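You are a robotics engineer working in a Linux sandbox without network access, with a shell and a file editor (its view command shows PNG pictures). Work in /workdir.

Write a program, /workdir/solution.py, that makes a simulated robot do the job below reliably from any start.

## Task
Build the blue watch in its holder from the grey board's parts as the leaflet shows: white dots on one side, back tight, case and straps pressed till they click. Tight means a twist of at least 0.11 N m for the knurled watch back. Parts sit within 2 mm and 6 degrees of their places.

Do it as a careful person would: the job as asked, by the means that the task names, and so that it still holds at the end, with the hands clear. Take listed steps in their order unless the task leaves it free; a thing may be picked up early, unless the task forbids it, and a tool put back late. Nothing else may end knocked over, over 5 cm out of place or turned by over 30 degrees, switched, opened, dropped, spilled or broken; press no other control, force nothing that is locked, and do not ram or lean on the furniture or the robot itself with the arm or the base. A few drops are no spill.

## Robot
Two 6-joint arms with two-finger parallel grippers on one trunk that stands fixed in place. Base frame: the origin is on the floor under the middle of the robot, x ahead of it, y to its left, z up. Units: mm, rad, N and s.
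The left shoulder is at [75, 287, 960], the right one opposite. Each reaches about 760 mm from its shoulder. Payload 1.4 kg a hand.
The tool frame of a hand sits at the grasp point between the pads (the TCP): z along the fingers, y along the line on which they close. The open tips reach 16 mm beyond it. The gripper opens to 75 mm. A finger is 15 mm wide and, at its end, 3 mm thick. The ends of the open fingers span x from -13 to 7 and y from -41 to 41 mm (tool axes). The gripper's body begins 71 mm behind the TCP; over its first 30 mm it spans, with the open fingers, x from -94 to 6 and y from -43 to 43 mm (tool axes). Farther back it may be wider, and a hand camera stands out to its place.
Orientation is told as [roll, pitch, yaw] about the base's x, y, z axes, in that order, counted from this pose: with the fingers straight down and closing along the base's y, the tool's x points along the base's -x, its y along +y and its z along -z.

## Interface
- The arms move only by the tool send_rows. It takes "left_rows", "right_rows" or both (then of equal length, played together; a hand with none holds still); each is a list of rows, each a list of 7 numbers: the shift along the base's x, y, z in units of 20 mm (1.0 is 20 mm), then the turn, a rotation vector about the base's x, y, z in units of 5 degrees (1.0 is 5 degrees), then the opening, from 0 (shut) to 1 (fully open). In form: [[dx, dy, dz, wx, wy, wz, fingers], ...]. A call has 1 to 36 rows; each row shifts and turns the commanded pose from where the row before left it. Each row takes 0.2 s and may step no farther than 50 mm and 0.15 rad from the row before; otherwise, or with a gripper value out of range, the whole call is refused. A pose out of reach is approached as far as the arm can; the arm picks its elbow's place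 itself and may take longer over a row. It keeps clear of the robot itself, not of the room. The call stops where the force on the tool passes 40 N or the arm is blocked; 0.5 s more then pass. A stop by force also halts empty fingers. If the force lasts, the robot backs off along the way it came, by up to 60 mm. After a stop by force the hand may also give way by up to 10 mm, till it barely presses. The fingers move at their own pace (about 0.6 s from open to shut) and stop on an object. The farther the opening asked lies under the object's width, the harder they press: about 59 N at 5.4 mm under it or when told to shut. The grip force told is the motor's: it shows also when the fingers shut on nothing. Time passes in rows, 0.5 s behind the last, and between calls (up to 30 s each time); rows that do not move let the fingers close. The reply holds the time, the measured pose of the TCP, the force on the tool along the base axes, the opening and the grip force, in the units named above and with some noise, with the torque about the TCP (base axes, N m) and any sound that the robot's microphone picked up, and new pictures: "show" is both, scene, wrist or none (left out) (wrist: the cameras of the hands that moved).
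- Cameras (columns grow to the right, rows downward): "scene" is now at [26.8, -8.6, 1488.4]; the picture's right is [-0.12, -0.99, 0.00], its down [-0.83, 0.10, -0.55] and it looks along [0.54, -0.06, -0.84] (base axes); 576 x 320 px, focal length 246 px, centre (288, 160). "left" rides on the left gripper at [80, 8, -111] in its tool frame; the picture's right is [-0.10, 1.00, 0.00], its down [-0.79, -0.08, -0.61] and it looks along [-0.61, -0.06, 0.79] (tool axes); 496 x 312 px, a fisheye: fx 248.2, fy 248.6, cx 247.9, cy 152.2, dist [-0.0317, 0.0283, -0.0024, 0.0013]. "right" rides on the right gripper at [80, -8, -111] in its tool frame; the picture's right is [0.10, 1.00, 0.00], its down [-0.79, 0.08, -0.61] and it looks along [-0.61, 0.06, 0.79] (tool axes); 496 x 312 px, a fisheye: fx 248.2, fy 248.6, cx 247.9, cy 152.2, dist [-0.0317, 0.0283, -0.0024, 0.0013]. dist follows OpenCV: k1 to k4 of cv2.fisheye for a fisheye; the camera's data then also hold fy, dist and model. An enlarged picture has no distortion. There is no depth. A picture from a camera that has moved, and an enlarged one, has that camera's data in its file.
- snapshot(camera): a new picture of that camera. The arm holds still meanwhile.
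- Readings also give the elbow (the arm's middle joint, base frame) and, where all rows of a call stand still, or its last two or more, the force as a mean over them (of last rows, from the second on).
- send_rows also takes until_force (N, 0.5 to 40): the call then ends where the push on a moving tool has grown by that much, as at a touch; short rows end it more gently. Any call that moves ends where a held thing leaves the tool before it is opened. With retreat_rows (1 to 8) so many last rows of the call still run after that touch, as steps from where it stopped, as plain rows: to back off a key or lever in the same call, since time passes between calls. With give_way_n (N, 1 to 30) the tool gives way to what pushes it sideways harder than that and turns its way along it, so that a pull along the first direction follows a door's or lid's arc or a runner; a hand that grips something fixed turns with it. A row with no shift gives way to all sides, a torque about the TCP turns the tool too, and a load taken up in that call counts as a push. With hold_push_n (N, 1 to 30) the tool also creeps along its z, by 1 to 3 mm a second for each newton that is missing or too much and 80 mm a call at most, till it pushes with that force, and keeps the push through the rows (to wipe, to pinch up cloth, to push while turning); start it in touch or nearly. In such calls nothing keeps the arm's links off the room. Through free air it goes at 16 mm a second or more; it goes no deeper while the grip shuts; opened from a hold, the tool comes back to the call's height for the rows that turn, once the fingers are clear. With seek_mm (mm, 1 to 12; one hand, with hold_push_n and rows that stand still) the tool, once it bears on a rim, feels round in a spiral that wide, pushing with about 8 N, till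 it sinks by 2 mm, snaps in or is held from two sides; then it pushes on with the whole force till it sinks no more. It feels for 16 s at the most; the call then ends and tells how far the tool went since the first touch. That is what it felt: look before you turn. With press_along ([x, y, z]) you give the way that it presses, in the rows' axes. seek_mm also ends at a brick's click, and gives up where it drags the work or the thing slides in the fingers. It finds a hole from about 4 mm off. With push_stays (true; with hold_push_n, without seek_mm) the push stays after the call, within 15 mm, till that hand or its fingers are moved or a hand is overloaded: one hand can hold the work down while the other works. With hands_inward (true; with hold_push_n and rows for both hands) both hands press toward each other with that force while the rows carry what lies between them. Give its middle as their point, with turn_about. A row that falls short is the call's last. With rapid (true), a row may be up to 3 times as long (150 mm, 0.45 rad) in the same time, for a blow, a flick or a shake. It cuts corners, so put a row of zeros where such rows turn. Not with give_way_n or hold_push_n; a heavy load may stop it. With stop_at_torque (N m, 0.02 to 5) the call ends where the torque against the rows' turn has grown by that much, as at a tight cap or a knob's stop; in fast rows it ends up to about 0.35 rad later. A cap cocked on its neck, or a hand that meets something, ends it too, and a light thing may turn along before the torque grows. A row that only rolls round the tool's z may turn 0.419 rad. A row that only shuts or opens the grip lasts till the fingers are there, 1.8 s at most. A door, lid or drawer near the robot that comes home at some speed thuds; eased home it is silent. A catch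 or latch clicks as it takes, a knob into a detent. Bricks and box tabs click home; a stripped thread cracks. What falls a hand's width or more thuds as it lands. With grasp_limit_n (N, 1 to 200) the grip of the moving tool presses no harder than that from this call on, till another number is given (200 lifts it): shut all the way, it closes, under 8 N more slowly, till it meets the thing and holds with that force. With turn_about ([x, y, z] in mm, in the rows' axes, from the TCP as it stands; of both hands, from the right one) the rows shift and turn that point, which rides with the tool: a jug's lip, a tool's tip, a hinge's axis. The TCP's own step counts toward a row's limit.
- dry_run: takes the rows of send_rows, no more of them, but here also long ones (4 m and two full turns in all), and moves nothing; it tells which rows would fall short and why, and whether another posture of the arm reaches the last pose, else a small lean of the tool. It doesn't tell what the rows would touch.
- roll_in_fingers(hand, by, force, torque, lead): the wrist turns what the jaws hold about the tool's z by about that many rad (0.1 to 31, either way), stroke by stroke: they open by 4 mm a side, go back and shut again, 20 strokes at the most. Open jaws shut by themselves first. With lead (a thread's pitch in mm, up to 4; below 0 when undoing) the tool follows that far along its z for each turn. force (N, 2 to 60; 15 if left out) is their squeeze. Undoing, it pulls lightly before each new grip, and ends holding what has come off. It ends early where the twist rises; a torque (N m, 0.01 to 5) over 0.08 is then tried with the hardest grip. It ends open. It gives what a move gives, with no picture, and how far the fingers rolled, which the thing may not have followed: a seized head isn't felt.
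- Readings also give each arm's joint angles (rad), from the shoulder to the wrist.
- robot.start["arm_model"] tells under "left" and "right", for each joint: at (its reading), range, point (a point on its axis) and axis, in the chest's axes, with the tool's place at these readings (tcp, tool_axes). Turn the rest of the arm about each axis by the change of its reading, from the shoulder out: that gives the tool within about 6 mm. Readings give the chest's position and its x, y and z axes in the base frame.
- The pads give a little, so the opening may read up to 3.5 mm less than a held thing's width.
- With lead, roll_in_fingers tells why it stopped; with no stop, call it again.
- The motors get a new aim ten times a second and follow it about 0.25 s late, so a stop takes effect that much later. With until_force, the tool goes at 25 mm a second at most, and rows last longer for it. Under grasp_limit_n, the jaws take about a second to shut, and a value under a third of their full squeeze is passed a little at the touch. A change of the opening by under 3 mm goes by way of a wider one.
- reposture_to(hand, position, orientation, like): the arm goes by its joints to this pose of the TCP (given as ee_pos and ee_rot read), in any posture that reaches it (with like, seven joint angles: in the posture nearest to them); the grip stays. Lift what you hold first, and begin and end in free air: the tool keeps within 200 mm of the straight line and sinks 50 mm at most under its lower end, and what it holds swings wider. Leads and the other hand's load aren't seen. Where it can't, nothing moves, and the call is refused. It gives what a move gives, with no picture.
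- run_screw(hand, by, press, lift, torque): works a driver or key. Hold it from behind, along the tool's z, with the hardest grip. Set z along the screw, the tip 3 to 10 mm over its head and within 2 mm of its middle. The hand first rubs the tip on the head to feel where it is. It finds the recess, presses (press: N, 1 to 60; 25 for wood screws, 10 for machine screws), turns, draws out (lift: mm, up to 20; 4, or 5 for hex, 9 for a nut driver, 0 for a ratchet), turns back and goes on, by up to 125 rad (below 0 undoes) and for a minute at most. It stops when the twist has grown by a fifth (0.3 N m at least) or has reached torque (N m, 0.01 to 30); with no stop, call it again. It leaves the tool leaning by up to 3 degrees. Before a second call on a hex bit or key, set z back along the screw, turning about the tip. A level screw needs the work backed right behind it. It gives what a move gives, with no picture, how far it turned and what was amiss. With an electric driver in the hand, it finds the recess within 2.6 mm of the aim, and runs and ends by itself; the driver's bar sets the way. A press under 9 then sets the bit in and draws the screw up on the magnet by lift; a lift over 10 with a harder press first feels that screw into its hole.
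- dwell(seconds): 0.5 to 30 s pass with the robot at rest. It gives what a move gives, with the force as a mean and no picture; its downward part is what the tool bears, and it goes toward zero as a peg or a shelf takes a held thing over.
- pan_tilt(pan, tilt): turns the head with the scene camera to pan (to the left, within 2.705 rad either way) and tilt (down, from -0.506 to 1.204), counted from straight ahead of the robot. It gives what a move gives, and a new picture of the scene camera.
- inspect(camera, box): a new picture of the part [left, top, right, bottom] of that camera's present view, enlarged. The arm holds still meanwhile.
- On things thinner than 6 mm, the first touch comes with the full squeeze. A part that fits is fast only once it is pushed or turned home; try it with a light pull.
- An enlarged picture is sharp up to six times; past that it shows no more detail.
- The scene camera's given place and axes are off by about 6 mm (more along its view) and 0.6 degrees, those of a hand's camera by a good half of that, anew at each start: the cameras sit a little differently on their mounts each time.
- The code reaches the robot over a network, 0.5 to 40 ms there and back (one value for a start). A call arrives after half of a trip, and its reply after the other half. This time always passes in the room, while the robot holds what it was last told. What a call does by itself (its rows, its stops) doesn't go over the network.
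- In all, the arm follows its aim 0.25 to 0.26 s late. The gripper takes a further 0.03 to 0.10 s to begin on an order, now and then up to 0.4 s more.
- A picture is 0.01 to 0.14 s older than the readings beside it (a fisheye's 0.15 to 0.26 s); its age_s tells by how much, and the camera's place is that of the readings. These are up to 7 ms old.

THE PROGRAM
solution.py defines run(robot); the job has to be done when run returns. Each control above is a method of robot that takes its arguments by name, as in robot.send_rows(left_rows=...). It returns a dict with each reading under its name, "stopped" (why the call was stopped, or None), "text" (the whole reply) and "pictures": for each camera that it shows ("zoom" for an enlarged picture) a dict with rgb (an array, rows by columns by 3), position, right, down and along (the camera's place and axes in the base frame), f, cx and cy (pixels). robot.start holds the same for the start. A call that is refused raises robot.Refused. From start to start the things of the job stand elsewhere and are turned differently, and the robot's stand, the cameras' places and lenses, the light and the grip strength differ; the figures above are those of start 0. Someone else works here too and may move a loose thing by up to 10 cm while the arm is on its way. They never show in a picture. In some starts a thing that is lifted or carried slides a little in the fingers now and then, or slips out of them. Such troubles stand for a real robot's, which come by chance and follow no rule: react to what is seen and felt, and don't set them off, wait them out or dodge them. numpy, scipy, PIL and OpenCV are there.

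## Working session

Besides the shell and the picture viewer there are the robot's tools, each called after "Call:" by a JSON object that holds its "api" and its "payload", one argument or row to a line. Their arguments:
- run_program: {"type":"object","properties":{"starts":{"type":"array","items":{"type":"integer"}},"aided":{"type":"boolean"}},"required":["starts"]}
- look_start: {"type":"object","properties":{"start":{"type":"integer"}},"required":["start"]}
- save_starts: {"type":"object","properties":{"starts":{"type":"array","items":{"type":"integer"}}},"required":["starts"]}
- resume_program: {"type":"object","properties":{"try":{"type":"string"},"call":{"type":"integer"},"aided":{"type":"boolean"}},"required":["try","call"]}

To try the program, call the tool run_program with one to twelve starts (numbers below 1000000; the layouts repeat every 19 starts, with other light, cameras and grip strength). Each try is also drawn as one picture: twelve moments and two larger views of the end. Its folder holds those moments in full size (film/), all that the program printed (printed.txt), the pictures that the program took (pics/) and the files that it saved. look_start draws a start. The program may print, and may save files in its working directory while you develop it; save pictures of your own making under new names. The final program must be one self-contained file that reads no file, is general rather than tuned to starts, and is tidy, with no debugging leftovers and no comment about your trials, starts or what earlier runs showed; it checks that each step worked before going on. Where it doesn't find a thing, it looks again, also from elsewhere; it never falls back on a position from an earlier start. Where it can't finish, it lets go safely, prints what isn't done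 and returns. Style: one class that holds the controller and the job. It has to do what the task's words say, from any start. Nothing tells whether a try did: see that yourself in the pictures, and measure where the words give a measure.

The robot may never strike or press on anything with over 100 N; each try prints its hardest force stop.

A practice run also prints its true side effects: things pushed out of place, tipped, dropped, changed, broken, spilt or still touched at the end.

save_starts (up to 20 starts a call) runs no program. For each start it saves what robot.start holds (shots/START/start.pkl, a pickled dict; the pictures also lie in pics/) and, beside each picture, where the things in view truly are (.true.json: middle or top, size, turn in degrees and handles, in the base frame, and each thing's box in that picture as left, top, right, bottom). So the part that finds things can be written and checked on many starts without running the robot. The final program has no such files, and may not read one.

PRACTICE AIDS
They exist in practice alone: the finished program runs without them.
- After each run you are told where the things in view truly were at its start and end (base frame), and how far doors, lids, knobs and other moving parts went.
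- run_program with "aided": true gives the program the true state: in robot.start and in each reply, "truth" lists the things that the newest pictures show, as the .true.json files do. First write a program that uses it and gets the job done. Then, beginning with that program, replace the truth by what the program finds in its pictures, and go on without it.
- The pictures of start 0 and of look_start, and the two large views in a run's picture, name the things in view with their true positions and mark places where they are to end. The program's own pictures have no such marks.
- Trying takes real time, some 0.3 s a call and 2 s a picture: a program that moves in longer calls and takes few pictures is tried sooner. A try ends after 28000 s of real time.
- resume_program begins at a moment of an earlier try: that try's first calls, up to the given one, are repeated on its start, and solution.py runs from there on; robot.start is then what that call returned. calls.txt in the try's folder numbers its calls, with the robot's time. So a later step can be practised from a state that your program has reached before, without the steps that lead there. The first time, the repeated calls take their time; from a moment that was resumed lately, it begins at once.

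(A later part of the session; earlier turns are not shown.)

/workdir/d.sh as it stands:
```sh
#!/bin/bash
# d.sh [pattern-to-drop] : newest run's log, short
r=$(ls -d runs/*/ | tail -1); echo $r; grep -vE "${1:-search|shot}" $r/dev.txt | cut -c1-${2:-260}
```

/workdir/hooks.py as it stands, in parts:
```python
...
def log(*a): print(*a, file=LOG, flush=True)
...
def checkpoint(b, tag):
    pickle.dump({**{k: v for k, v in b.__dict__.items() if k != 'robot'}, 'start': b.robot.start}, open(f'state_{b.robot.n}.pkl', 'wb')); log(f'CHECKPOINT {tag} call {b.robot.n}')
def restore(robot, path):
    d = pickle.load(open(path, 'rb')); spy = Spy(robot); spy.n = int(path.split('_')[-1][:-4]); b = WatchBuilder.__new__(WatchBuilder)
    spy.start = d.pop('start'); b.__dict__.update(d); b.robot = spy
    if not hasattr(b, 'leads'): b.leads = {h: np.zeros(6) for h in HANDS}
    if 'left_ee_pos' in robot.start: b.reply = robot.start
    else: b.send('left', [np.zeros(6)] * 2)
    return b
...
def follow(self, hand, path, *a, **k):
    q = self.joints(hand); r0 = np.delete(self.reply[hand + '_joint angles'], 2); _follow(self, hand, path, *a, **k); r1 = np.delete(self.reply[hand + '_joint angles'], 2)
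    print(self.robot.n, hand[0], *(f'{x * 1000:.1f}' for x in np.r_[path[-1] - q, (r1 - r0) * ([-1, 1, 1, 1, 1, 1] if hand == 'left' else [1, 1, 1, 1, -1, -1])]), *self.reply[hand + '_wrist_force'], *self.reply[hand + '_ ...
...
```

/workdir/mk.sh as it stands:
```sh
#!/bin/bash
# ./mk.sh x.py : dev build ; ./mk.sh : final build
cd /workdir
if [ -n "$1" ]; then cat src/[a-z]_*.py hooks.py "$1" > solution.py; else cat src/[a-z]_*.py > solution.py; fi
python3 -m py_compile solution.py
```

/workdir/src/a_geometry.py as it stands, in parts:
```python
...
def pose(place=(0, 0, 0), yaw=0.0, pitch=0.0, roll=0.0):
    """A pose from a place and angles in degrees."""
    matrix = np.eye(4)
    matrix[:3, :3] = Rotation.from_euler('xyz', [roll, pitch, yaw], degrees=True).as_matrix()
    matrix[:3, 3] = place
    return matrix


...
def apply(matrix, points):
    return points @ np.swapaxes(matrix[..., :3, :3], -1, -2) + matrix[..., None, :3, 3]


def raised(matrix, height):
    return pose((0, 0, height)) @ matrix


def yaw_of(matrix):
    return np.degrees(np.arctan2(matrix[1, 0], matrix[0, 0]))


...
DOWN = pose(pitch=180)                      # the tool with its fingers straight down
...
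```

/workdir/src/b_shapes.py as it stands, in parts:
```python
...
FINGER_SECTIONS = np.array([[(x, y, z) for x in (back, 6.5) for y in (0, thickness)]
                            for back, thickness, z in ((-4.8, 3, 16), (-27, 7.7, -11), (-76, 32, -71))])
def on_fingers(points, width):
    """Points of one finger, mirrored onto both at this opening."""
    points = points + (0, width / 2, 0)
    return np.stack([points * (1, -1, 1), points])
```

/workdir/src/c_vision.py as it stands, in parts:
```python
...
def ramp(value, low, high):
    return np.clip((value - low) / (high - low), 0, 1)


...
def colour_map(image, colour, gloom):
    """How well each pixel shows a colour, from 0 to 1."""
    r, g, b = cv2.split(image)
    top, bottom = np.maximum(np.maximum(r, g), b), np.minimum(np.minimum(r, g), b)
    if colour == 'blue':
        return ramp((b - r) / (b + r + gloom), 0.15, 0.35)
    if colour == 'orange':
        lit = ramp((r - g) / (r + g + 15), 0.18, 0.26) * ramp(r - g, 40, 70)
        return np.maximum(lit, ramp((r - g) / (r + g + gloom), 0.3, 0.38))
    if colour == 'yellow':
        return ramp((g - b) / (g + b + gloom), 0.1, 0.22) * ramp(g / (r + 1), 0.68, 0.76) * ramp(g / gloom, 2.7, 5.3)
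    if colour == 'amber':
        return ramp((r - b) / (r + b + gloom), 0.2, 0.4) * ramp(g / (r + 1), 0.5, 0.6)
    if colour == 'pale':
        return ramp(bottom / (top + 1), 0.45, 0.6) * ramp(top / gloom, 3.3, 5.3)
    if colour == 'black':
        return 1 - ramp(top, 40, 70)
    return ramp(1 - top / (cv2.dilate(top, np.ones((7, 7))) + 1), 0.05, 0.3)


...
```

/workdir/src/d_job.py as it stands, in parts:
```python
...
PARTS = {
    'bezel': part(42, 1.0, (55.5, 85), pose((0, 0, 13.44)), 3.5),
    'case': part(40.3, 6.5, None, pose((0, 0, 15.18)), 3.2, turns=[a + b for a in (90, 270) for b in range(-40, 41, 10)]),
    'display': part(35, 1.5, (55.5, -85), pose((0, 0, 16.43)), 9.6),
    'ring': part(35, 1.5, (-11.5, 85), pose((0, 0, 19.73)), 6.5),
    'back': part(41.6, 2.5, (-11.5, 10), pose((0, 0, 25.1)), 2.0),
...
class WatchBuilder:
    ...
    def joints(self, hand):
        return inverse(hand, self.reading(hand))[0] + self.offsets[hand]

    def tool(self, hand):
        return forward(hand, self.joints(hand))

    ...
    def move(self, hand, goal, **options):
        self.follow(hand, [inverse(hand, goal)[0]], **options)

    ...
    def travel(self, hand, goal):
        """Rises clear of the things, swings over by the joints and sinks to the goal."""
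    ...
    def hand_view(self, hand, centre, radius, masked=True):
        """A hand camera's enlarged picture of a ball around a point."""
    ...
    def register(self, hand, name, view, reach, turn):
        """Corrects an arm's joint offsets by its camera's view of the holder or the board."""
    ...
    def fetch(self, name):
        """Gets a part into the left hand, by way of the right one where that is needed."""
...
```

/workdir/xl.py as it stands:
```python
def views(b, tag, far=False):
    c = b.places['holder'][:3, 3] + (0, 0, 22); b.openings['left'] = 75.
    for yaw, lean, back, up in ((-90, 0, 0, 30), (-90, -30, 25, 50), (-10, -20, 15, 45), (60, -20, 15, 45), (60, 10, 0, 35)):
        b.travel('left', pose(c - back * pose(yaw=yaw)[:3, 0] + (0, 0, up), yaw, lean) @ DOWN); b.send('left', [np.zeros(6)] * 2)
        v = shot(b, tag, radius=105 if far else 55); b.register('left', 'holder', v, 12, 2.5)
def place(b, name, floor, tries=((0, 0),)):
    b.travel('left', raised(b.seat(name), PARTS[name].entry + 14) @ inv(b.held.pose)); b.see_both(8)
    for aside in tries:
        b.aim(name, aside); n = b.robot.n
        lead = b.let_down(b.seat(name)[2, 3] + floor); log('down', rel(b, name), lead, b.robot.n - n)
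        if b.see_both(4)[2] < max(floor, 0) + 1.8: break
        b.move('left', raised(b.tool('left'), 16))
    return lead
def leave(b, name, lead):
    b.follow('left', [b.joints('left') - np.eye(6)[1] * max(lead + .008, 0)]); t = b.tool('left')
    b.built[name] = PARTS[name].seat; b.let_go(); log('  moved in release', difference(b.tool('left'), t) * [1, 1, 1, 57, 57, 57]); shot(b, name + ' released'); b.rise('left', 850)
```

```bash
cd /workdir && python3 - <<'EOF'
p='src/c_vision.py'; s=open(p).read()
s=s.replace("""        return ramp((g - b) / (g + b + gloom), 0.1, 0.22) * ramp(g / (r + 1), 0.68, 0.76) * ramp(g / gloom, 2.7, 5.3)
""","""        depth, hue = (g - b) / (g + b + gloom), g / (r + 1)
        faint = ramp(depth, 0.1, 0.22) * ramp(hue, 0.68, 0.76) * ramp(g, 40, 80)
        return np.maximum(faint, ramp(depth, 0.42, 0.55) * ramp(hue, 0.5, 0.6))
""")
open(p,'w').write(s)
EOF
cat >> xl.py <<'EOF'
def touch(b, lean):
    H = b.places['holder']; b.openings['left'] = 45.
    b.travel('left', H @ pose((0, 70, 10.3 + 8), -90, lean) @ DOWN @ pose((0, 0, -16)))
    def tips(): return apply(inv(H) @ b.tool('left'), on_fingers(FINGER_SECTIONS[0], 45).reshape(-1, 3))[:, 2].min() - 10.3
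    b.register('left', 'holder', b.hand_view('left', H[:3, 3] + (0, 60, 10), 100), 6, 0); o = []
    for i in range(9):
        b.follow('left', [b.joints('left') + np.eye(6)[1] * .006]); o.append((round(tips(), 1), b.reply['left_wrist_force'][2]))
    b.register('left', 'holder', b.hand_view('left', H[:3, 3] + (0, 60, 10), 100), 6, 0); log('touch', lean, np.array(o).T, tips()); b.move('left', raised(b.tool('left'), 20))
EOF
cat > x4.py <<'EOF'
exec(open('/workdir/xl.py').read())
def run(robot):
    b = restore(robot, '/workdir/runs/024_start2/state_518.pkl'); b.built = {n: PARTS[n].seat for n in b.built}
    b.held.pose = b.held.pose @ pose(yaw=yaw_of(inv(b.held.pose) @ DOWN) + 90)
    leave(b, 'ring', place(b, 'ring', 6.7)); views(b, 'ring')
    touch(b, 0); touch(b, -20)
    b.fetch('back'); checkpoint(b, 'back held')
    place(b, 'back', -2); checkpoint(b, 'back on')
EOF
./mk.sh x4.py
```

```text
(no output)
```

Call:
{"api": "resume_program", "payload": {
  "try": "024_start2",
  "call": 518
}}

```text
start 2: the program crashed; ended at 654 s after 1 calls; force stops 0; side effects: none; picture: runs/025_start2/film.png
truly, at the start (base frame, mm): orange bezel middle [510.0, -40.0, 797.0], turned -90.0 degrees; round display board middle [510.0, -210.0, 798.0], turned -90.0 degrees; yellow retaining ring middle [443.0, -40.0, 797.0], turned -90.0 degrees; blue watch case middle [477.0, -375.0, 786.0], turned -160.0 degrees; knurled watch back middle [443.0, -115.0, 798.0], turned -90.0 degrees; buckle strap middle [443.0, -199.0, 797.0], turned -90.0 degrees; holed strap middle [393.0, -152.0, 797.0], turned 90.0 degrees; watch holder middle [410.0, 160.0, 793.0], turned -90.0 degrees; watch kit board middle [455.0, -125.0, 787.0], turned -90.0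 degrees; watch leaflet middle [596.0, 244.0, 913.0], turned -87.0 degrees
truly, at the end (base frame, mm): orange bezel middle [410.0, 161.0, 798.0], turned -140.0 degrees; round display board middle [410.0, 160.0, 802.0], turned -90.0 degrees; yellow retaining ring middle [443.0, -40.0, 797.0], turned -90.0 degrees; blue watch case middle [410.0, 161.0, 803.0], turned -90.0 degrees; knurled watch back middle [443.0, -115.0, 798.0], turned -90.0 degrees; buckle strap middle [443.0, -199.0, 797.0], turned -90.0 degrees; holed strap middle [393.0, -152.0, 797.0], turned 90.0 degrees; watch holder middle [410.0, 160.0, 793.0], turned -90.0 degrees; watch leaflet middle [596.0, 243.0, 913.0], turned -87.0 degrees; watch kit board middle [455.0, -125.0, 787.0], turned -90.0 degrees; antistatic brush middle [669.0, -75.0, 786.0], turned 0.0 degrees; circuit board middle [640.0, -150.0, 790.0], turned -90.0 degrees; open watch head middle [640.0, -150.0, 789.0], turned -90.0 degrees; circuit board middle [827.0, 185.0, 795.0], turned -90.0 degrees; watch case middle [829.0, 180.0, 786.0], turned -10.0 degrees; circuit board middle [635.0, -205.0, 790.0], turned -55.0 degrees
truly, parts that move: bottom gift box lid turns from 0 (shut) to 150 (open) degrees: -0 at the start, -0 to -0 on the way, -0 at the end
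Traceback (most recent call last):
  File "solution.py", line 1029, in run
    leave(b, 'ring', place(b, 'ring', 6.7)); views(b, 'ring')
                     ~~~~~^^^^^^^^^^^^^^^^
  File "<string>", line 7, in place
  File "solution.py", line 607, in travel
    self.follow(hand, path, pace=40)
    ~~~~~~~~~~~^^^^^^^^^^^^^^^^^^^^^
  File "solution.py", line 1022, in follow
    q = self.joints(hand); r0 = np.delete(self.reply[hand + '_joint angles'], 2); _follow(self, hand, path, *a, **k); r1 = np.delete(self.reply[hand + '_joint angles'], 2)
                                                                                  ~~~~~~~^^^^^^^^^^^^^^^^^^^^^^^^^^^
  File "solution.py", line 583, in follow
    self.send(hand, steps + [np.zeros(6)] * still, **options)
    ~~~~~~~~~^^^^^^^^^^^^^^^^^^^^^^^^^^^^^^^^^^^^^^^^^^^^^^^^
  File "solution.py", line 571, in send
    raise RuntimeError(f'the {name} slipped out of the {hand} hand')
RuntimeError: the ring slipped out of the left hand
```

```bash
cd /workdir && ./d.sh 'search holder' 150
```

```text
runs/025_start2/
```

```bash
cd /workdir
cat xl.py; sed -n '/def settle/,/def set_fingers/p;/def see_both/,$p' src/d_job.py; tail -5 runs/025_start2/calls.txt
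```

```text
def views(b, tag, far=False):
    c = b.places['holder'][:3, 3] + (0, 0, 22); b.openings['left'] = 75.
    for yaw, lean, back, up in ((-90, 0, 0, 30), (-90, -30, 25, 50), (-10, -20, 15, 45), (60, -20, 15, 45), (60, 10, 0, 35)):
        b.travel('left', pose(c - back * pose(yaw=yaw)[:3, 0] + (0, 0, up), yaw, lean) @ DOWN); b.send('left', [np.zeros(6)] * 2)
        v = shot(b, tag, radius=105 if far else 55); b.register('left', 'holder', v, 12, 2.5)
def place(b, name, floor, tries=((0, 0),)):
    b.travel('left', raised(b.seat(name), PARTS[name].entry + 14) @ inv(b.held.pose)); b.see_both(8)
    for aside in tries:
        b.aim(name, aside); n = b.robot.n
        lead = b.let_down(b.seat(name)[2, 3] + floor); log('down', rel(b, name), lead, b.robot.n - n)
        if b.see_both(4)[2] < max(floor, 0) + 1.8: break
        b.move('left', raised(b.tool('left'), 16))
    return lead
def leave(b, name, lead):
    b.follow('left', [b.joints('left') - np.eye(6)[1] * max(lead + .008, 0)]); t = b.tool('left')
    b.built[name] = PARTS[name].seat; b.let_go(); log('  moved in release', difference(b.tool('left'), t) * [1, 1, 1, 57, 57, 57]); shot(b, name + ' released'); b.rise('left', 850)
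def touch(b, lean):
    H = b.places['holder']; b.openings['left'] = 45.
    b.travel('left', H @ pose((0, 70, 10.3 + 8), -90, lean) @ DOWN @ pose((0, 0, -16)))
    def tips(): return apply(inv(H) @ b.tool('left'), on_fingers(FINGER_SECTIONS[0], 45).reshape(-1, 3))[:, 2].min() - 10.3
    b.register('left', 'holder', b.hand_view('left', H[:3, 3] + (0, 60, 10), 100), 6, 0); o = []
    for i in range(9):
        b.follow('left', [b.joints('left') + np.eye(6)[1] * .006]); o.append((round(tips(), 1), b.reply['left_wrist_force'][2]))
    b.register('left', 'holder', b.hand_view('left', H[:3, 3] + (0, 60, 10), 100), 6, 0); log('touch', lean, np.array(o).T, tips()); b.move('left', raised(b.tool('left'), 20))
    def settle(self, hand, goal, sideways, upright, degrees=1.5, point=(0, 0, 16), above=0.0, tries=25):
        """Corrects the command until a point of the tool rests within the tolerances of its goal.

        The joints stick and then jump, so each step moves only those that promise a gain. With a
        height above, the point stops that much short, on the arc by which the shoulder alone
        would bring it down to the goal.
        """
        at = pose(point)
        scale = 1 / np.array([sideways, sideways, upright, *[np.radians(degrees)] * 3])
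        for count in range(tries + 1):
            q = self.joints(hand)
            now = forward(hand, q) @ at
            slopes = np.array([difference(forward(hand, q + step) @ at, now) * 1000 for step in np.eye(6) / 1000]).T
            miss = difference(goal @ at, now)
            if above:
                arc = slopes[:, 1] / slopes[2, 1] - np.eye(6)[2]
                miss, slopes = miss - arc * miss[2] + np.eye(6)[2] * above, slopes - np.outer(arc, slopes[2])
            miss, slopes = miss * scale, slopes * scale[:, None]
            there = max(norm(miss[:2]), abs(miss[2]), norm(miss[3:])) < 1
            if there or count == tries:
                return there
            change = best_change(miss, slopes)
            way, lead = np.sign(change), self.leads[hand]
            slack = np.maximum(0.6 * STICTION - way * lead, 0)
            self.follow(hand, [q + way * (slack + np.maximum(np.abs(change) - 0.003, 0.0015))], pace=8, still=1)

    def set_fingers(self, hand, opening):
    def see_both(self, reach):
        """Measures the holder and the held part in one picture, and gives the part's pose against its seat."""
        name = self.held.name
        view = self.hand_view('left', (self.seat(name) + self.tool('left') @ self.held.pose)[:3, 3] / 2, 58)
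        if not self.register('left', 'holder', view, reach, 0):
            raise RuntimeError('the holder is not where it was')
        self.see_held(view)
        return difference(self.tool('left') @ self.held.pose, self.seat(name))

    def aim(self, name, aside=(0, 0)):
        """Brings the held part over its seat, so that the shoulder alone lets it down into what guides it."""
        entry = pose((*aside, PARTS[name].entry)) @ self.seat(name)
        for sideways, upright, degrees in ((1.3, 1.5, 0.8), *[(0.3, 2.5, 2.2)] * 5):
            self.settle('left', entry @ inv(self.held.pose), sideways, upright, degrees, self.held.pose[:3, 3], 4.5)
            self.see_both(4)
            if self.settle('left', entry @ inv(self.held.pose), 0.4, 3, 2.5, self.held.pose[:3, 3], 4.5, 0):
                return

    def let_down(self, floor):
        """Turns the shoulder alone until the held part is down at a height or bears on something."""
        lead = self.leads['left'][1] - STICTION[1]
        while (self.tool('left') @ self.held.pose)[2, 3] > floor and lead < 0.014:
            q, step = self.joints('left'), 0.004 + max(-lead - 0.004, 0)
            self.follow('left', [q + np.eye(6)[1] * step], still=1)
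            lead += q[1] + step - self.joints('left')[1]
        return lead
515 648.0 s send_rows
516 649.4 s send_rows
517 650.5 s send_rows
518 651.5 s send_rows
519 654.2 s send_rows
```

```bash
cd /workdir && ls && cat src/a_geometry.py src/b_shapes.py
```

```text
__pycache__
bun.py
cal_fing.py
cal_fing2.py
cal_h2.py
cal_h3.py
cal_holder.py
cal_p2.py
cal_p3.py
cal_parts.py
d.sh
dev.py
devv.py
e1.py
e10.py
e11.py
e12.py
e13.py
e2.py
e3.py
e4.py
e5.py
e6.py
e7.py
e8.py
e9.py
eng.py
explib.py
hooks.py
kin.py
mk.sh
models.py
mont.py
pics
runs
shots
solution.py
src
start0
t1.py
t_col.py
t_col2.py
t_scene.py
tmp
v.py
vz.py
x1.py
x2.py
x3.py
x4.py
xl.py
ylib.py
"""Builds the blue watch in its holder.

The scene camera finds the things roughly. The right hand brings each part to a spot that both
arms reach, and the left hand puts it into the holder. All fine work is steered by fitting the
known outlines of holder, parts and fingers to enlarged pictures of the hand cameras.
Lengths are in mm. Poses are 4 x 4 matrices; a thing's frame sits in the middle of its underside.
"""
from types import SimpleNamespace

import cv2
import numpy as np
from numpy.linalg import inv, norm
from scipy.spatial.transform import Rotation


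# ---------------------------------------------------------------------------------- geometry

def pose(place=(0, 0, 0), yaw=0.0, pitch=0.0, roll=0.0):
    """A pose from a place and angles in degrees."""
    matrix = np.eye(4)
    matrix[:3, :3] = Rotation.from_euler('xyz', [roll, pitch, yaw], degrees=True).as_matrix()
    matrix[:3, 3] = place
    return matrix


def from_twist(twist):
    matrix = np.eye(4)
    matrix[:3, :3] = Rotation.from_rotvec(twist[3:]).as_matrix()
    matrix[:3, 3] = twist[:3]
    return matrix


def difference(goal, start):
    """The shift and the rotation vector, in base axes, that lead from one pose to another."""
    turn = Rotation.from_matrix(goal[:3, :3] @ start[:3, :3].T).as_rotvec()
    return np.r_[goal[:3, 3] - start[:3, 3], turn]


def apply(matrix, points):
    return points @ np.swapaxes(matrix[..., :3, :3], -1, -2) + matrix[..., None, :3, 3]


def raised(matrix, height):
    return pose((0, 0, height)) @ matrix


def yaw_of(matrix):
    return np.degrees(np.arctan2(matrix[1, 0], matrix[0, 0]))


def tilt_of(matrix):
    return np.degrees(np.arccos(np.clip(matrix[2, 2], -1, 1)))


def levelled(matrix):
    return pose(matrix[:3, 3], yaw_of(matrix))


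def lattice(*axes):
    return np.stack(np.meshgrid(*axes, indexing='ij'), -1).reshape(-1, len(axes)).astype(float)


def spread(reach, step):
    """Evenly spaced values from -reach to reach, zero among them."""
    count = int(round(reach / step))
    return np.arange(-count, count + 1) * step


# -------------------------------------------------------------------------------- kinematics

DOWN = pose(pitch=180)                      # the tool with its fingers straight down
ARM_BASE = {'left': np.array([60.0, 300, 960]), 'right': np.array([60.0, -300, 960])}
SHOULDER, UPPER_ARM, FOREARM, ELBOW_BEND, WRIST = 20.0, 264.0, 252.2, 0.241, 74.0
WRIST_TO_TCP = np.array([44.0, 0, 166.4])
WRIST_LIMITS = np.array([1.536, 1.536, 2.059])


def forward(hand, q):
    """The tool's pose for the joints (azimuth, shoulder, elbow, wrist pitch, roll and yaw)."""
    pitch, forearm = q[1] + q[2] + q[3] - np.pi, q[1] + q[2] - ELBOW_BEND
    out = SHOULDER + UPPER_ARM * np.sin(q[1]) + FOREARM * np.sin(forearm) - WRIST * np.sin(pitch)
    up = UPPER_ARM * np.cos(q[1]) + FOREARM * np.cos(forearm) - WRIST * np.cos(pitch)
    wrist = from_twist(np.r_[out, 0, up, Rotation.from_euler('YXZ', [pitch, q[4], q[5]]).as_rotvec()])
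    return pose(ARM_BASE[hand], np.degrees(q[0])) @ wrist @ DOWN @ pose(WRIST_TO_TCP)


def inverse(hand, tools):
    """The joints for one or many tool poses, and by how much the arm could stretch farther."""
    axes = tools[..., :3, :3]
    x, y, z = np.moveaxis(tools[..., :3, 3] - axes @ WRIST_TO_TCP - ARM_BASE[hand], -1, 0)
    azimuth = np.arctan2(y, x)
    cos, sin = np.cos(azimuth)[..., None], np.sin(azimuth)[..., None]
    axes = axes @ DOWN[:3, :3]
    ahead, across = cos * axes[..., 0, :] + sin * axes[..., 1, :], cos * axes[..., 1, :] - sin * axes[..., 0, :]
    pitch = np.arctan2(ahead[..., 2], axes[..., 2, 2])
    roll, yaw = -np.arcsin(across[..., 2]), np.arctan2(across[..., 0], across[..., 1])
    out, up = np.hypot(x, y) - SHOULDER + WRIST * np.sin(pitch), z + WRIST * np.cos(pitch)
    span = np.hypot(out, up)
    bend = np.arccos(np.clip((span ** 2 - UPPER_ARM ** 2 - FOREARM ** 2) / (2 * UPPER_ARM * FOREARM), -1, 1))
    shoulder = np.arctan2(out, up) - np.arctan2(FOREARM * np.sin(bend), UPPER_ARM + FOREARM * np.cos(bend))
    elbow = bend + ELBOW_BEND
    q = np.stack([azimuth, shoulder, elbow, pitch + np.pi - shoulder - elbow, roll, yaw], -1)
    return q, UPPER_ARM + FOREARM - span


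# ------------------------------------------------------------------------------------ shapes

def box(x, y, z, edges='tbv', colour=None):
    """A block over three ranges. Its edges that show: t(op), b(ottom), v(ertical)."""
    low, high = np.sort(np.array([x, y, z], float), 1).T
    return SimpleNamespace(radius=None, low=low, high=high, edges=edges, colour=colour)


def tube(radius, z, bore=0.0, at=(0, 0), edges='tbi', colour=None):
    """An upright cylinder. Its circles that show: t(op), b(ottom), i and j (the bore's top and bottom)."""
    at = np.array(at, float)
    return SimpleNamespace(radius=radius, bore=bore, at=at, low=np.r_[at - radius, z[0]],
                           high=np.r_[at + radius, z[1]], edges=edges, colour=colour)


def distance(solids, points):
    """How far points lie outside a group of solids; below zero inside."""
    nearest = np.full(points.shape[:-1], np.inf)
    for solid in solids:
        gaps = np.maximum(solid.low - points, points - solid.high)
        if solid.radius:
            gaps[..., 0] = norm(points[..., :2] - solid.at, axis=-1) - solid.radius
            gaps[..., 1] = solid.bore - solid.radius - gaps[..., 0] if solid.bore else -np.inf
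        nearest = np.minimum(nearest, norm(np.maximum(gaps, 0), axis=-1) + np.minimum(gaps.max(-1), 0))
    return nearest


def shadowed(solids, eye, points, margin):
    """Which points the solids, grown by a margin, hide from the eye."""
    rays = eye - points + 1e-9
    hidden = np.zeros(len(points), bool)
    for solid in solids:
        if solid.high[2] - solid.low[2] < 0.3:
            continue
        a, b = (solid.low - margin - points) / rays, (solid.high + margin - points) / rays
        enter, leave = np.maximum(np.minimum(a, b).max(1), 0), np.minimum(np.maximum(a, b).min(1), 1)
        hit = leave > enter
        if solid.radius:
            start, way = points[:, :2] - solid.at, rays[:, :2]
            closest = np.clip(-(start * way).sum(1) / (way * way).sum(1), enter, leave)
            r0, r1, r2 = (norm(start + t[:, None] * way, axis=1) for t in (closest, enter, leave))
            hit &= (r0 < solid.radius + margin) & (np.maximum(r1, r2) > solid.bore - margin)
        hidden |= hit
    return hidden


def along_lines(lines, step):
    """Points along pairs of ends, each followed by its direction."""
    rows = [np.zeros((0, 6))]
    for a, b in np.array(lines, float):
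        count = max(1, int(norm(b - a) / step))
        share = (np.arange(count)[:, None] + 0.5) / count
        rows.append(np.c_[a + share * (b - a), np.tile((b - a) / norm(b - a), (count, 1))])
    return np.vstack(rows)


def edge_points(solid, step):
    (x0, y0, z0), (x1, y1, z1) = solid.low, solid.high
    if solid.radius:
        circles = dict(t=(solid.radius, z1), b=(solid.radius, z0), i=(solid.bore, z1), j=(solid.bore, z0))
        rows = [np.zeros((0, 6))]
        for r, z in (circles[edge] for edge in solid.edges if circles[edge][0]):
            a = np.linspace(0, 2 * np.pi, max(16, int(2 * np.pi * r / step)), endpoint=False)
            rows.append(np.c_[solid.at + r * np.c_[np.cos(a), np.sin(a)], a * 0 + z, -np.sin(a), np.cos(a), a * 0])
        return np.vstack(rows)
    corners = [(x0, y0), (x1, y0), (x1, y1), (x0, y1)]
    lines = []
    for a, b in zip(corners, corners[1:] + corners[:1]):
        kinds = dict(t=(a + (z1,), b + (z1,)), b=(a + (z0,), b + (z0,)), v=(a + (z0,), a + (z1,)))
        lines += [kinds[edge] for edge in solid.edges]
    return along_lines(lines, step)


def thinned(rows, count):
    return rows[np.unique(np.linspace(0, len(rows) - 1, count).astype(int))] if len(rows) else rows


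def shape(colour, solids, step=1.0, marks=(), contrast=0.5, turns=True):
    """A rigid thing with the points at which it shows edges and colours.

    Each of its paints is a weight, a colour and points. Its own colour counts for it on its top
    faces and, by the given contrast, against it on the ground around it. Marks tell its ends apart.
    """
    low, high = np.min([s.low for s in solids], 0), np.max([s.high for s in solids], 0)
    border = 0.1 * (high - low)[:2].min()
    spots = lattice(*(np.linspace(a - 2 * border, b + 2 * border, 67) for a, b in zip(low[:2], high[:2])), [0])
    gap, coloured = np.full(len(spots), np.inf), np.zeros(len(spots), bool)
    for solid in sorted(solids, key=lambda s: s.high[2]):
        outside = distance([solid], np.c_[spots[:, :2], np.full(len(spots), solid.high[2])])
        coloured[outside <= 0], spots[outside <= 0, 2] = solid.colour is None, solid.high[2]
        gap = np.minimum(gap, outside)
    around = (gap > border) & (gap < 2 * border)
    paints = [(1.0, colour, thinned(spots[coloured], 61)), (-contrast, colour, thinned(spots[around], 41))]
    paints += [(weight, name, np.array([place], float)) for weight, name, place in marks]
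    return SimpleNamespace(solids=solids, edges=np.vstack([edge_points(s, step) for s in solids]), paints=paints,
                           low=low, high=high, size=(high - low)[:2].max(), turns=turns)


def strap(length, extras, marks):
    """A strap's frame sits in its slot, and it runs along -y."""
    return shape('blue', [box((-10, 10), (-6.03, 6.03), (0, 4.2)), box((-9.21, 9.21), (-length, -6.03), (0, 2.57)),
                          box((-5.21, 5.21), (-2.21, 2.21), (4.2, 4.21), 't', 'other')] + extras, marks=marks)


ENDS = (-1, 1)
CORNERS = [(x, y) for x in ENDS for y in ENDS]
HOLES = np.arange(7) * 6 - 87.5
SHAPES = {
    'holder': shape('pale', [
        box((-34.63, 34.63), (-124, 124), (0, 10.3), 't'), tube(27.03, (10.3, 13.44), edges='t'),
        tube(4.94, (10.3, 10.4), 3.56, (-22.1, -60.25), 'ti', 'other'),
        *(tube(2.93, (13.44, 15.7), at=(17.21 * x, 17.21 * y), edges='b') for x, y in CORNERS),
        *(tube(1.75, (15.7, 17.03), at=(17.21 * x, 17.21 * y), edges='t') for x, y in CORNERS),
        *(tube(1.6, (13.44, 24.2), at=(11.9 * x, 22.7 * y), edges='') for x, y in CORNERS),
        *(box((-5.98, 5.98), (23.5 * y, 35.38 * y), (10.3, 19.17), 'tv') for y in ENDS),
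        *(box((-5.43, 5.43), (40 * y, 119.4 * y), (10.3, 21.2)) for y in ENDS)], 1.5,
        [(0.1, 'dark', (-22.1 + 3 * x, -60.25 + 3 * y, 10.3)) for x, y in CORNERS]),
    'board': shape('pale', [
        box((-95, 95), (-125, 125), (0, 6), 't'), box((-93, -84), (28, 123), (6, 6.1), 't'),
        tube(12.5, (6, 14), at=(55.7, 0), edges='tb', colour='other')], 2.5, [(0.3, 'black', (55.7, 0, 14))]),
    'leaflet': shape('pale', [box((0, 325), (-210, 210), (-1, 0), 't')], 8.0),
    'bezel': shape('orange', [tube(21.02, (0.2, 4.94), 19.67), tube(19.67, (0, 0.7), 15.43, edges='i'),
                              tube(15.43, (0, 0.6), edges='', colour='other')], turns=False),
    'case': shape('blue', [
        tube(20.17, (4.19, 11.86), 18.57), tube(19.4, (0, 4.19), 18.57, edges=''),
        tube(18.57, (0, 1.32), 13.09, edges='i'), tube(13.09, (0, 1.22), edges='', colour='other'),
        tube(2.01, (9.54, 9.56), at=(0, -22.62), edges='t', colour='other'),
        *(box((-9.92, 9.92), (19.3 * y, 25.39 * y), (5.23, 9.54)) for y in ENDS),
        *(box((-7.95, 7.95), (25.39 * y, 35.38 * y), (4.45, 5.97)) for y in ENDS),
        *(box((-4.6, 4.6), (30.56 * y, 33.58 * y), (5.97, 10.43), 't', 'other') for y in ENDS)],
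        marks=[(0.15, 'pale', (0, -22.62, 9.6)), (-0.15, 'pale', (0, 22.62, 9.6))]),
    'display': shape('pale', [
        tube(17.52, (2.3, 3.3), edges='t'), tube(16, (0, 2.3), edges=''),
        box((-5.46, 7.92), (-13.09, 7.42), (3.3, 7.89), 't'), box((-6.36, 8.58), (7.42, 13.71), (3.3, 7.89), 't', 'other'),
        tube(3.8, (3.3, 7.69), at=(-10.77, -0.95), edges='t', colour='other'),
        *(tube(0.9, (3.3, 3.32), at=pad, edges='t', colour='other') for pad in ((-13, 5.66), (-7.67, 7.32)))],
        marks=[(0.1, 'amber', (x, 10.5, 7.9)) for x in (-3, 1, 5)], contrast=0.0),
    'ring': shape('yellow', [tube(17.5, (0, 4.3), 15.83, edges='tbij')], turns=False),
    'back': shape('pale', [
        tube(18, (0, 2.03), edges=''), tube(20.6, (2.03, 5.69), edges='tb'), tube(19.8, (5.69, 7), edges='t'),
        tube(13.16, (7, 7.01), edges='t')], contrast=0.0, turns=False),
    'buckle strap': strap(61.8, [tube(1.72, (2.57, 2.6), at=(0, -10.19), edges='t', colour='other'),
                                 box((-11, 11), (-74.5, -61.8), (0, 2.58), colour='other')],
                          [(0.15, 'pale', (0, -10.19, 2.6)), (-0.3, 'blue', (0, -70, 2.6))]),
    'holed strap': strap(99.5, [tube(1.1, (2.57, 2.6), at=(0, y), edges='t', colour='other') for y in HOLES],
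                         [(0.08, 'dark', (0, y, 2.6)) for y in HOLES] + [(0.2, 'dark', (0, 0, 4.2))]),
}

# One finger's outline as its camera sees it, and three sections through the finger, in tool axes
# with y counted from the pad.
FINGER_OUTLINE = np.array([(7, 15.8, -31.2), (6.8, 7.66, -11.3), (6.7, 2.97, 15.2), (6.5, 1.75, 16.6),
                           (6, 0, 16), (-4.8, 0, 15.85), (-26.8, 0, -11)])
FINGER_SECTIONS = np.array([[(x, y, z) for x in (back, 6.5) for y in (0, thickness)]
                            for back, thickness, z in ((-4.8, 3, 16), (-27, 7.7, -11), (-76, 32, -71))])


def on_fingers(points, width):
    """Points of one finger, mirrored onto both at this opening."""
    points = points + (0, width / 2, 0)
    return np.stack([points * (1, -1, 1), points])
```

```bash
cd /workdir && cat src/c_vision.py
```

```text
# ------------------------------------------------------------------------------------ vision

def ramp(value, low, high):
    return np.clip((value - low) / (high - low), 0, 1)


def camera_pose(picture):
    matrix = np.eye(4)
    matrix[:3, :3] = Rotation.from_matrix(np.c_[picture['right'], picture['down'], picture['along']]).as_matrix()
    matrix[:3, 3] = picture['position']
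    return matrix


def make_view(picture, camera, gloom):
    """An enlarged picture with the pose of its camera. Gloom is the brightness under which colours fade."""
    image = picture['rgb'].astype(np.float32)
    return SimpleNamespace(image=image, smooth=cv2.GaussianBlur(image, (0, 0), 0.7), camera=camera, f=picture['f'],
                           centre=np.array([picture['cx'], picture['cy']]) - 0.5,
                           clear=np.ones(image.shape[:2], np.uint8), gloom=gloom, maps={})


def project(view, points):
    """The pixels of points that are given in the camera's frame."""
    return view.centre + view.f * points[..., :2] / np.maximum(points[..., 2:], 1)


def pixels_per_mm(view, where):
    return view.f / norm(where[:3, 3] - view.camera[:3, 3])


def colour_map(image, colour, gloom):
    """How well each pixel shows a colour, from 0 to 1."""
    r, g, b = cv2.split(image)
    top, bottom = np.maximum(np.maximum(r, g), b), np.minimum(np.minimum(r, g), b)
    if colour == 'blue':
        return ramp((b - r) / (b + r + gloom), 0.15, 0.35)
    if colour == 'orange':
        lit = ramp((r - g) / (r + g + 15), 0.18, 0.26) * ramp(r - g, 40, 70)
        return np.maximum(lit, ramp((r - g) / (r + g + gloom), 0.3, 0.38))
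    if colour == 'yellow':
        depth, hue = (g - b) / (g + b + gloom), g / (r + 1)
        faint = ramp(depth, 0.1, 0.22) * ramp(hue, 0.68, 0.76) * ramp(g, 40, 80)
        return np.maximum(faint, ramp(depth, 0.42, 0.55) * ramp(hue, 0.5, 0.6))
    if colour == 'amber':
        return ramp((r - b) / (r + b + gloom), 0.2, 0.4) * ramp(g / (r + 1), 0.5, 0.6)
    if colour == 'pale':
        return ramp(bottom / (top + 1), 0.45, 0.6) * ramp(top / gloom, 3.3, 5.3)
    if colour == 'black':
        return 1 - ramp(top, 40, 70)
    return ramp(1 - top / (cv2.dilate(top, np.ones((7, 7))) + 1), 0.05, 0.3)


def feature_map(view, kind, blur):
    """A colour map, or for 'edges' each pixel's edge direction as a vector of twice its angle."""
    blur = max(0.7, round(blur * 2) / 2)
    if (kind, blur) not in view.maps:
        if kind == 'edges':
            image = cv2.GaussianBlur(view.image, (0, 0), blur) * (blur / 8)
            gx, gy = cv2.Sobel(image, -1, 1, 0), cv2.Sobel(image, -1, 0, 1)
            xx, xy, yy = (gx * gx).sum(2), (gx * gy).sum(2), (gy * gy).sum(2)
            found = np.dstack([xx - yy, 2 * xy]) * (view.clear / (xx + yy + 0.6 * view.gloom))[..., None]
        else:
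            found = cv2.GaussianBlur(colour_map(view.smooth, kind, view.gloom) * view.clear, (0, 0), blur)
        view.maps[kind, blur] = found
    return view.maps[kind, blur]


def unhidden(view, thing, where, points, others):
    """Which of a thing's points neither it nor the other things hide."""
    seen = ~shadowed(thing.solids, (inv(where) @ view.camera)[:3, 3], points, -0.08)
    for other, place in others:
        seen &= ~shadowed(other.solids, (inv(place) @ view.camera)[:3, 3], apply(inv(place) @ where, points), 0.3)
    return seen


def in_picture(view, pixels):
    height, width = view.clear.shape
    column, row = np.round(pixels).astype(int).T
    inside = (column > 4) & (column < width - 5) & (row > 4) & (row < height - 5)
    return inside & (view.clear[np.clip(row, 0, height - 1), np.clip(column, 0, width - 1)] > 0)


def edge_pixels(view, to_camera, edges):
    """The pixels of edge points and the edges' normals there."""
    pixels = project(view, apply(to_camera, edges[:, :3]))
    way = project(view, apply(to_camera, edges[:, :3] + 0.1 * edges[:, 3:])) - pixels
    return pixels, way[:, ::-1] * (-1, 1) / (norm(way, axis=1, keepdims=True) + 1e-9)


def scan(view, thing, where, shifts, grain, others=()):
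    """Scores a thing at a pose under many shifts: up to 1 for its edges and 1 for its colours.

    With a single shift only the points in the picture count, otherwise all that face the camera.
    """
    to_camera = inv(view.camera) @ where
    moves = (shifts @ view.camera[:3, :3]).T.astype(np.float32)
    blur = 0.4 * grain * pixels_per_mm(view, where)

    def counted(points):
        seen = unhidden(view, thing, where, points, others)
        return seen & in_picture(view, project(view, apply(to_camera, points))) if len(shifts) == 1 else seen

    def sample(kind, points):
        x, y, z = apply(to_camera, points).T.astype(np.float32)[:, :, None] + moves[:, None]
        z = np.float32(view.f) / np.maximum(z, 1)
        column, row = view.centre.astype(np.float32)
        return cv2.remap(feature_map(view, kind, blur), x * z + column, y * z + row, cv2.INTER_LINEAR)

    scores = np.zeros(len(shifts))
    edges = thing.edges if len(shifts) == 1 else thinned(thing.edges, 250 if len(shifts) < 3000 else 130)
    edges = edges[counted(edges[:, :3])]
    if len(edges) > 15:
        x, y = edge_pixels(view, to_camera, edges)[1].T.astype(np.float32)
        found = sample('edges', edges[:, :3])
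        scores += ((x * x - y * y) @ found[..., 0] + 2 * x * y @ found[..., 1]) / len(edges)
    for weight, colour, points in thing.paints:
        points = points[counted(points)]
        if weight and len(points):
            scores += weight * sample(colour, points).mean(0)
    return scores


def nearest_edges(view, pixels, normals, window):
    """How far along each normal the likeliest edge lies, and a weight for its strength."""
    steps = np.arange(-window - 2.0, window + 3)
    profile = 0
    for aside in (-1.5, 0, 1.5):
        at = (pixels + aside * normals[:, ::-1] * (1, -1))[:, None] + steps[:, None] * normals[:, None]
        profile += cv2.remap(view.smooth, at.astype(np.float32), None, cv2.INTER_LINEAR, borderMode=cv2.BORDER_REPLICATE)
    slope = norm(profile[:, 2:] - profile[:, :-2], axis=2) / 3
    before, peak, after, steps = slope[:, :-2], slope[:, 1:-1], slope[:, 2:], steps[2:-2]
    weight = ((peak >= before) & (peak > after) & (peak > 4)) * peak / (peak + 15)
    best = np.arange(len(pixels)), (weight * np.exp(-0.5 * (steps / (0.8 * window)) ** 2)).argmax(1)
    fraction = 0.5 * (before - after)[best] / np.minimum((before - 2 * peak + after)[best], -1e-6)
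    return steps[best[1]] + np.clip(fraction, -0.5, 0.5), weight[best]


def fit(view, thing, where, doubt, others=(), windows=(1.5, 1.0, 0.6, 0.4, 0.3)):
    """Moves a pose onto the picture's edges. Doubt is how far it may be off: 3 lengths, 3 angles in degrees."""
    prior = np.diag(1 / (np.array(doubt) * ([1] * 3 + [np.pi / 180] * 3)) ** 2)
    total = np.zeros(6)
    for window in windows:
        edges = thing.edges[unhidden(view, thing, where, thing.edges[:, :3], others)]
        window = max(2, int(window * pixels_per_mm(view, where)))
        for _ in range(2):
            to_camera = inv(view.camera) @ where
            pixels, normals = edge_pixels(view, to_camera, edges)
            seen = in_picture(view, pixels)
            if seen.sum() < 15:
                return where
            points, pixels, normals = edges[seen, :3], pixels[seen], normals[seen]
            miss, strength = nearest_edges(view, pixels, normals, window)
            slopes = np.stack([((project(view, apply(to_camera, points + step)) - pixels) * normals).sum(1) * 100
                               for step in np.eye(3) / 100], 1)
            slopes = np.c_[slopes, np.cross(points, slopes)]
            change = np.zeros(6)
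            for _ in range(6):
                weights = 0.5 * strength / (1 + ((miss - slopes @ change) / max(0.35 * window, 0.7)) ** 2) ** 2
                change = np.linalg.solve(slopes.T * weights @ slopes + prior, slopes.T * weights @ miss - prior @ total)
            where, total = where @ from_twist(change), total + change
    return where


def search(view, thing, guesses, reach, doubt, others=(), tries=3):
    """The best pose within reach of the guesses, which differ in turn or height, and its score."""
    reach = np.broadcast_to(reach, 2)
    grain = max(np.sqrt(reach.prod()) / 80, min(reach.min() / 20, thing.size / 25), 0.5 / pixels_per_mm(view, guesses[0]), 0.4)
    shifts = lattice(spread(reach[0], grain), spread(reach[1], grain), [0])
    if reach.min() > 40:
        nearby = SimpleNamespace(solids=[], edges=thing.edges[:0],
                                 paints=[(1, thing.paints[0][1], lattice(spread(18, 6), spread(18, 6), [4]))])
        shifts = shifts[scan(view, nearby, guesses[0], shifts, grain) > 0.03]
        if len(shifts) < 2:
            return guesses[0], 0.0
    scores = np.array([scan(view, thing, guess, shifts, grain, others) for guess in guesses])
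    best = -np.inf, None
    for _ in range(tries):
        index, shift = np.unravel_index(scores.argmax(), scores.shape)
        where = pose(shifts[shift]) @ guesses[index]
        alike = [norm(guess[:3, :3] - where[:3, :3]) < 0.8 and abs(guess[2, 3] - where[2, 3]) < 3 for guess in guesses]
        scores[np.ix_(alike, norm(shifts - shifts[shift], axis=1) < thing.size / 8)] = -np.inf
        where = fit(view, thing, where, doubt, others, [w for w in (2.5 * grain, 1.5 * grain, grain) if w > 1.5])
        where = fit(view, thing, where, doubt, others)
        best = max(best, (agreement(view, thing, where, others), where), key=lambda found: found[0])
    return best[::-1]


def agreement(view, thing, where, others=()):
    return scan(view, thing, where, np.zeros((1, 3)), 0.5, others)[0]


def finger_shift(view, tool, width):
    """By how much, in tool axes, the camera sits off its assumed place, and the share of outline found."""
    edges = np.vstack([along_lines(list(zip(line, line[1:])), 1.0) for line in on_fingers(FINGER_OUTLINE, width)])
    fingers = SimpleNamespace(solids=[], edges=edges, paints=[])
    shifts = lattice(*[spread(10.5, 0.75)] * 3) @ tool[:3, :3].T
    where = pose(shifts[scan(view, fingers, tool, shifts, 1.0).argmax()]) @ tool
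    where = fit(view, fingers, where, (3, 3, 3, 0.01, 0.01, 0.01), windows=(1.0, 0.6, 0.4, 0.4))
    return (inv(where) @ tool)[:3, 3], agreement(view, fingers, where)


def mask_fingers(view, tool, width):
    for sections in on_fingers(FINGER_SECTIONS, width):
        pixels = project(view, apply(inv(view.camera) @ tool, sections))
        for piece in (pixels[:2], pixels[1:]):
            cv2.fillConvexPoly(view.clear, cv2.convexHull(np.round(piece).reshape(-1, 2).astype(np.int32)), 0)
    view.clear = cv2.erode(view.clear, np.ones((7, 7), np.uint8))
```

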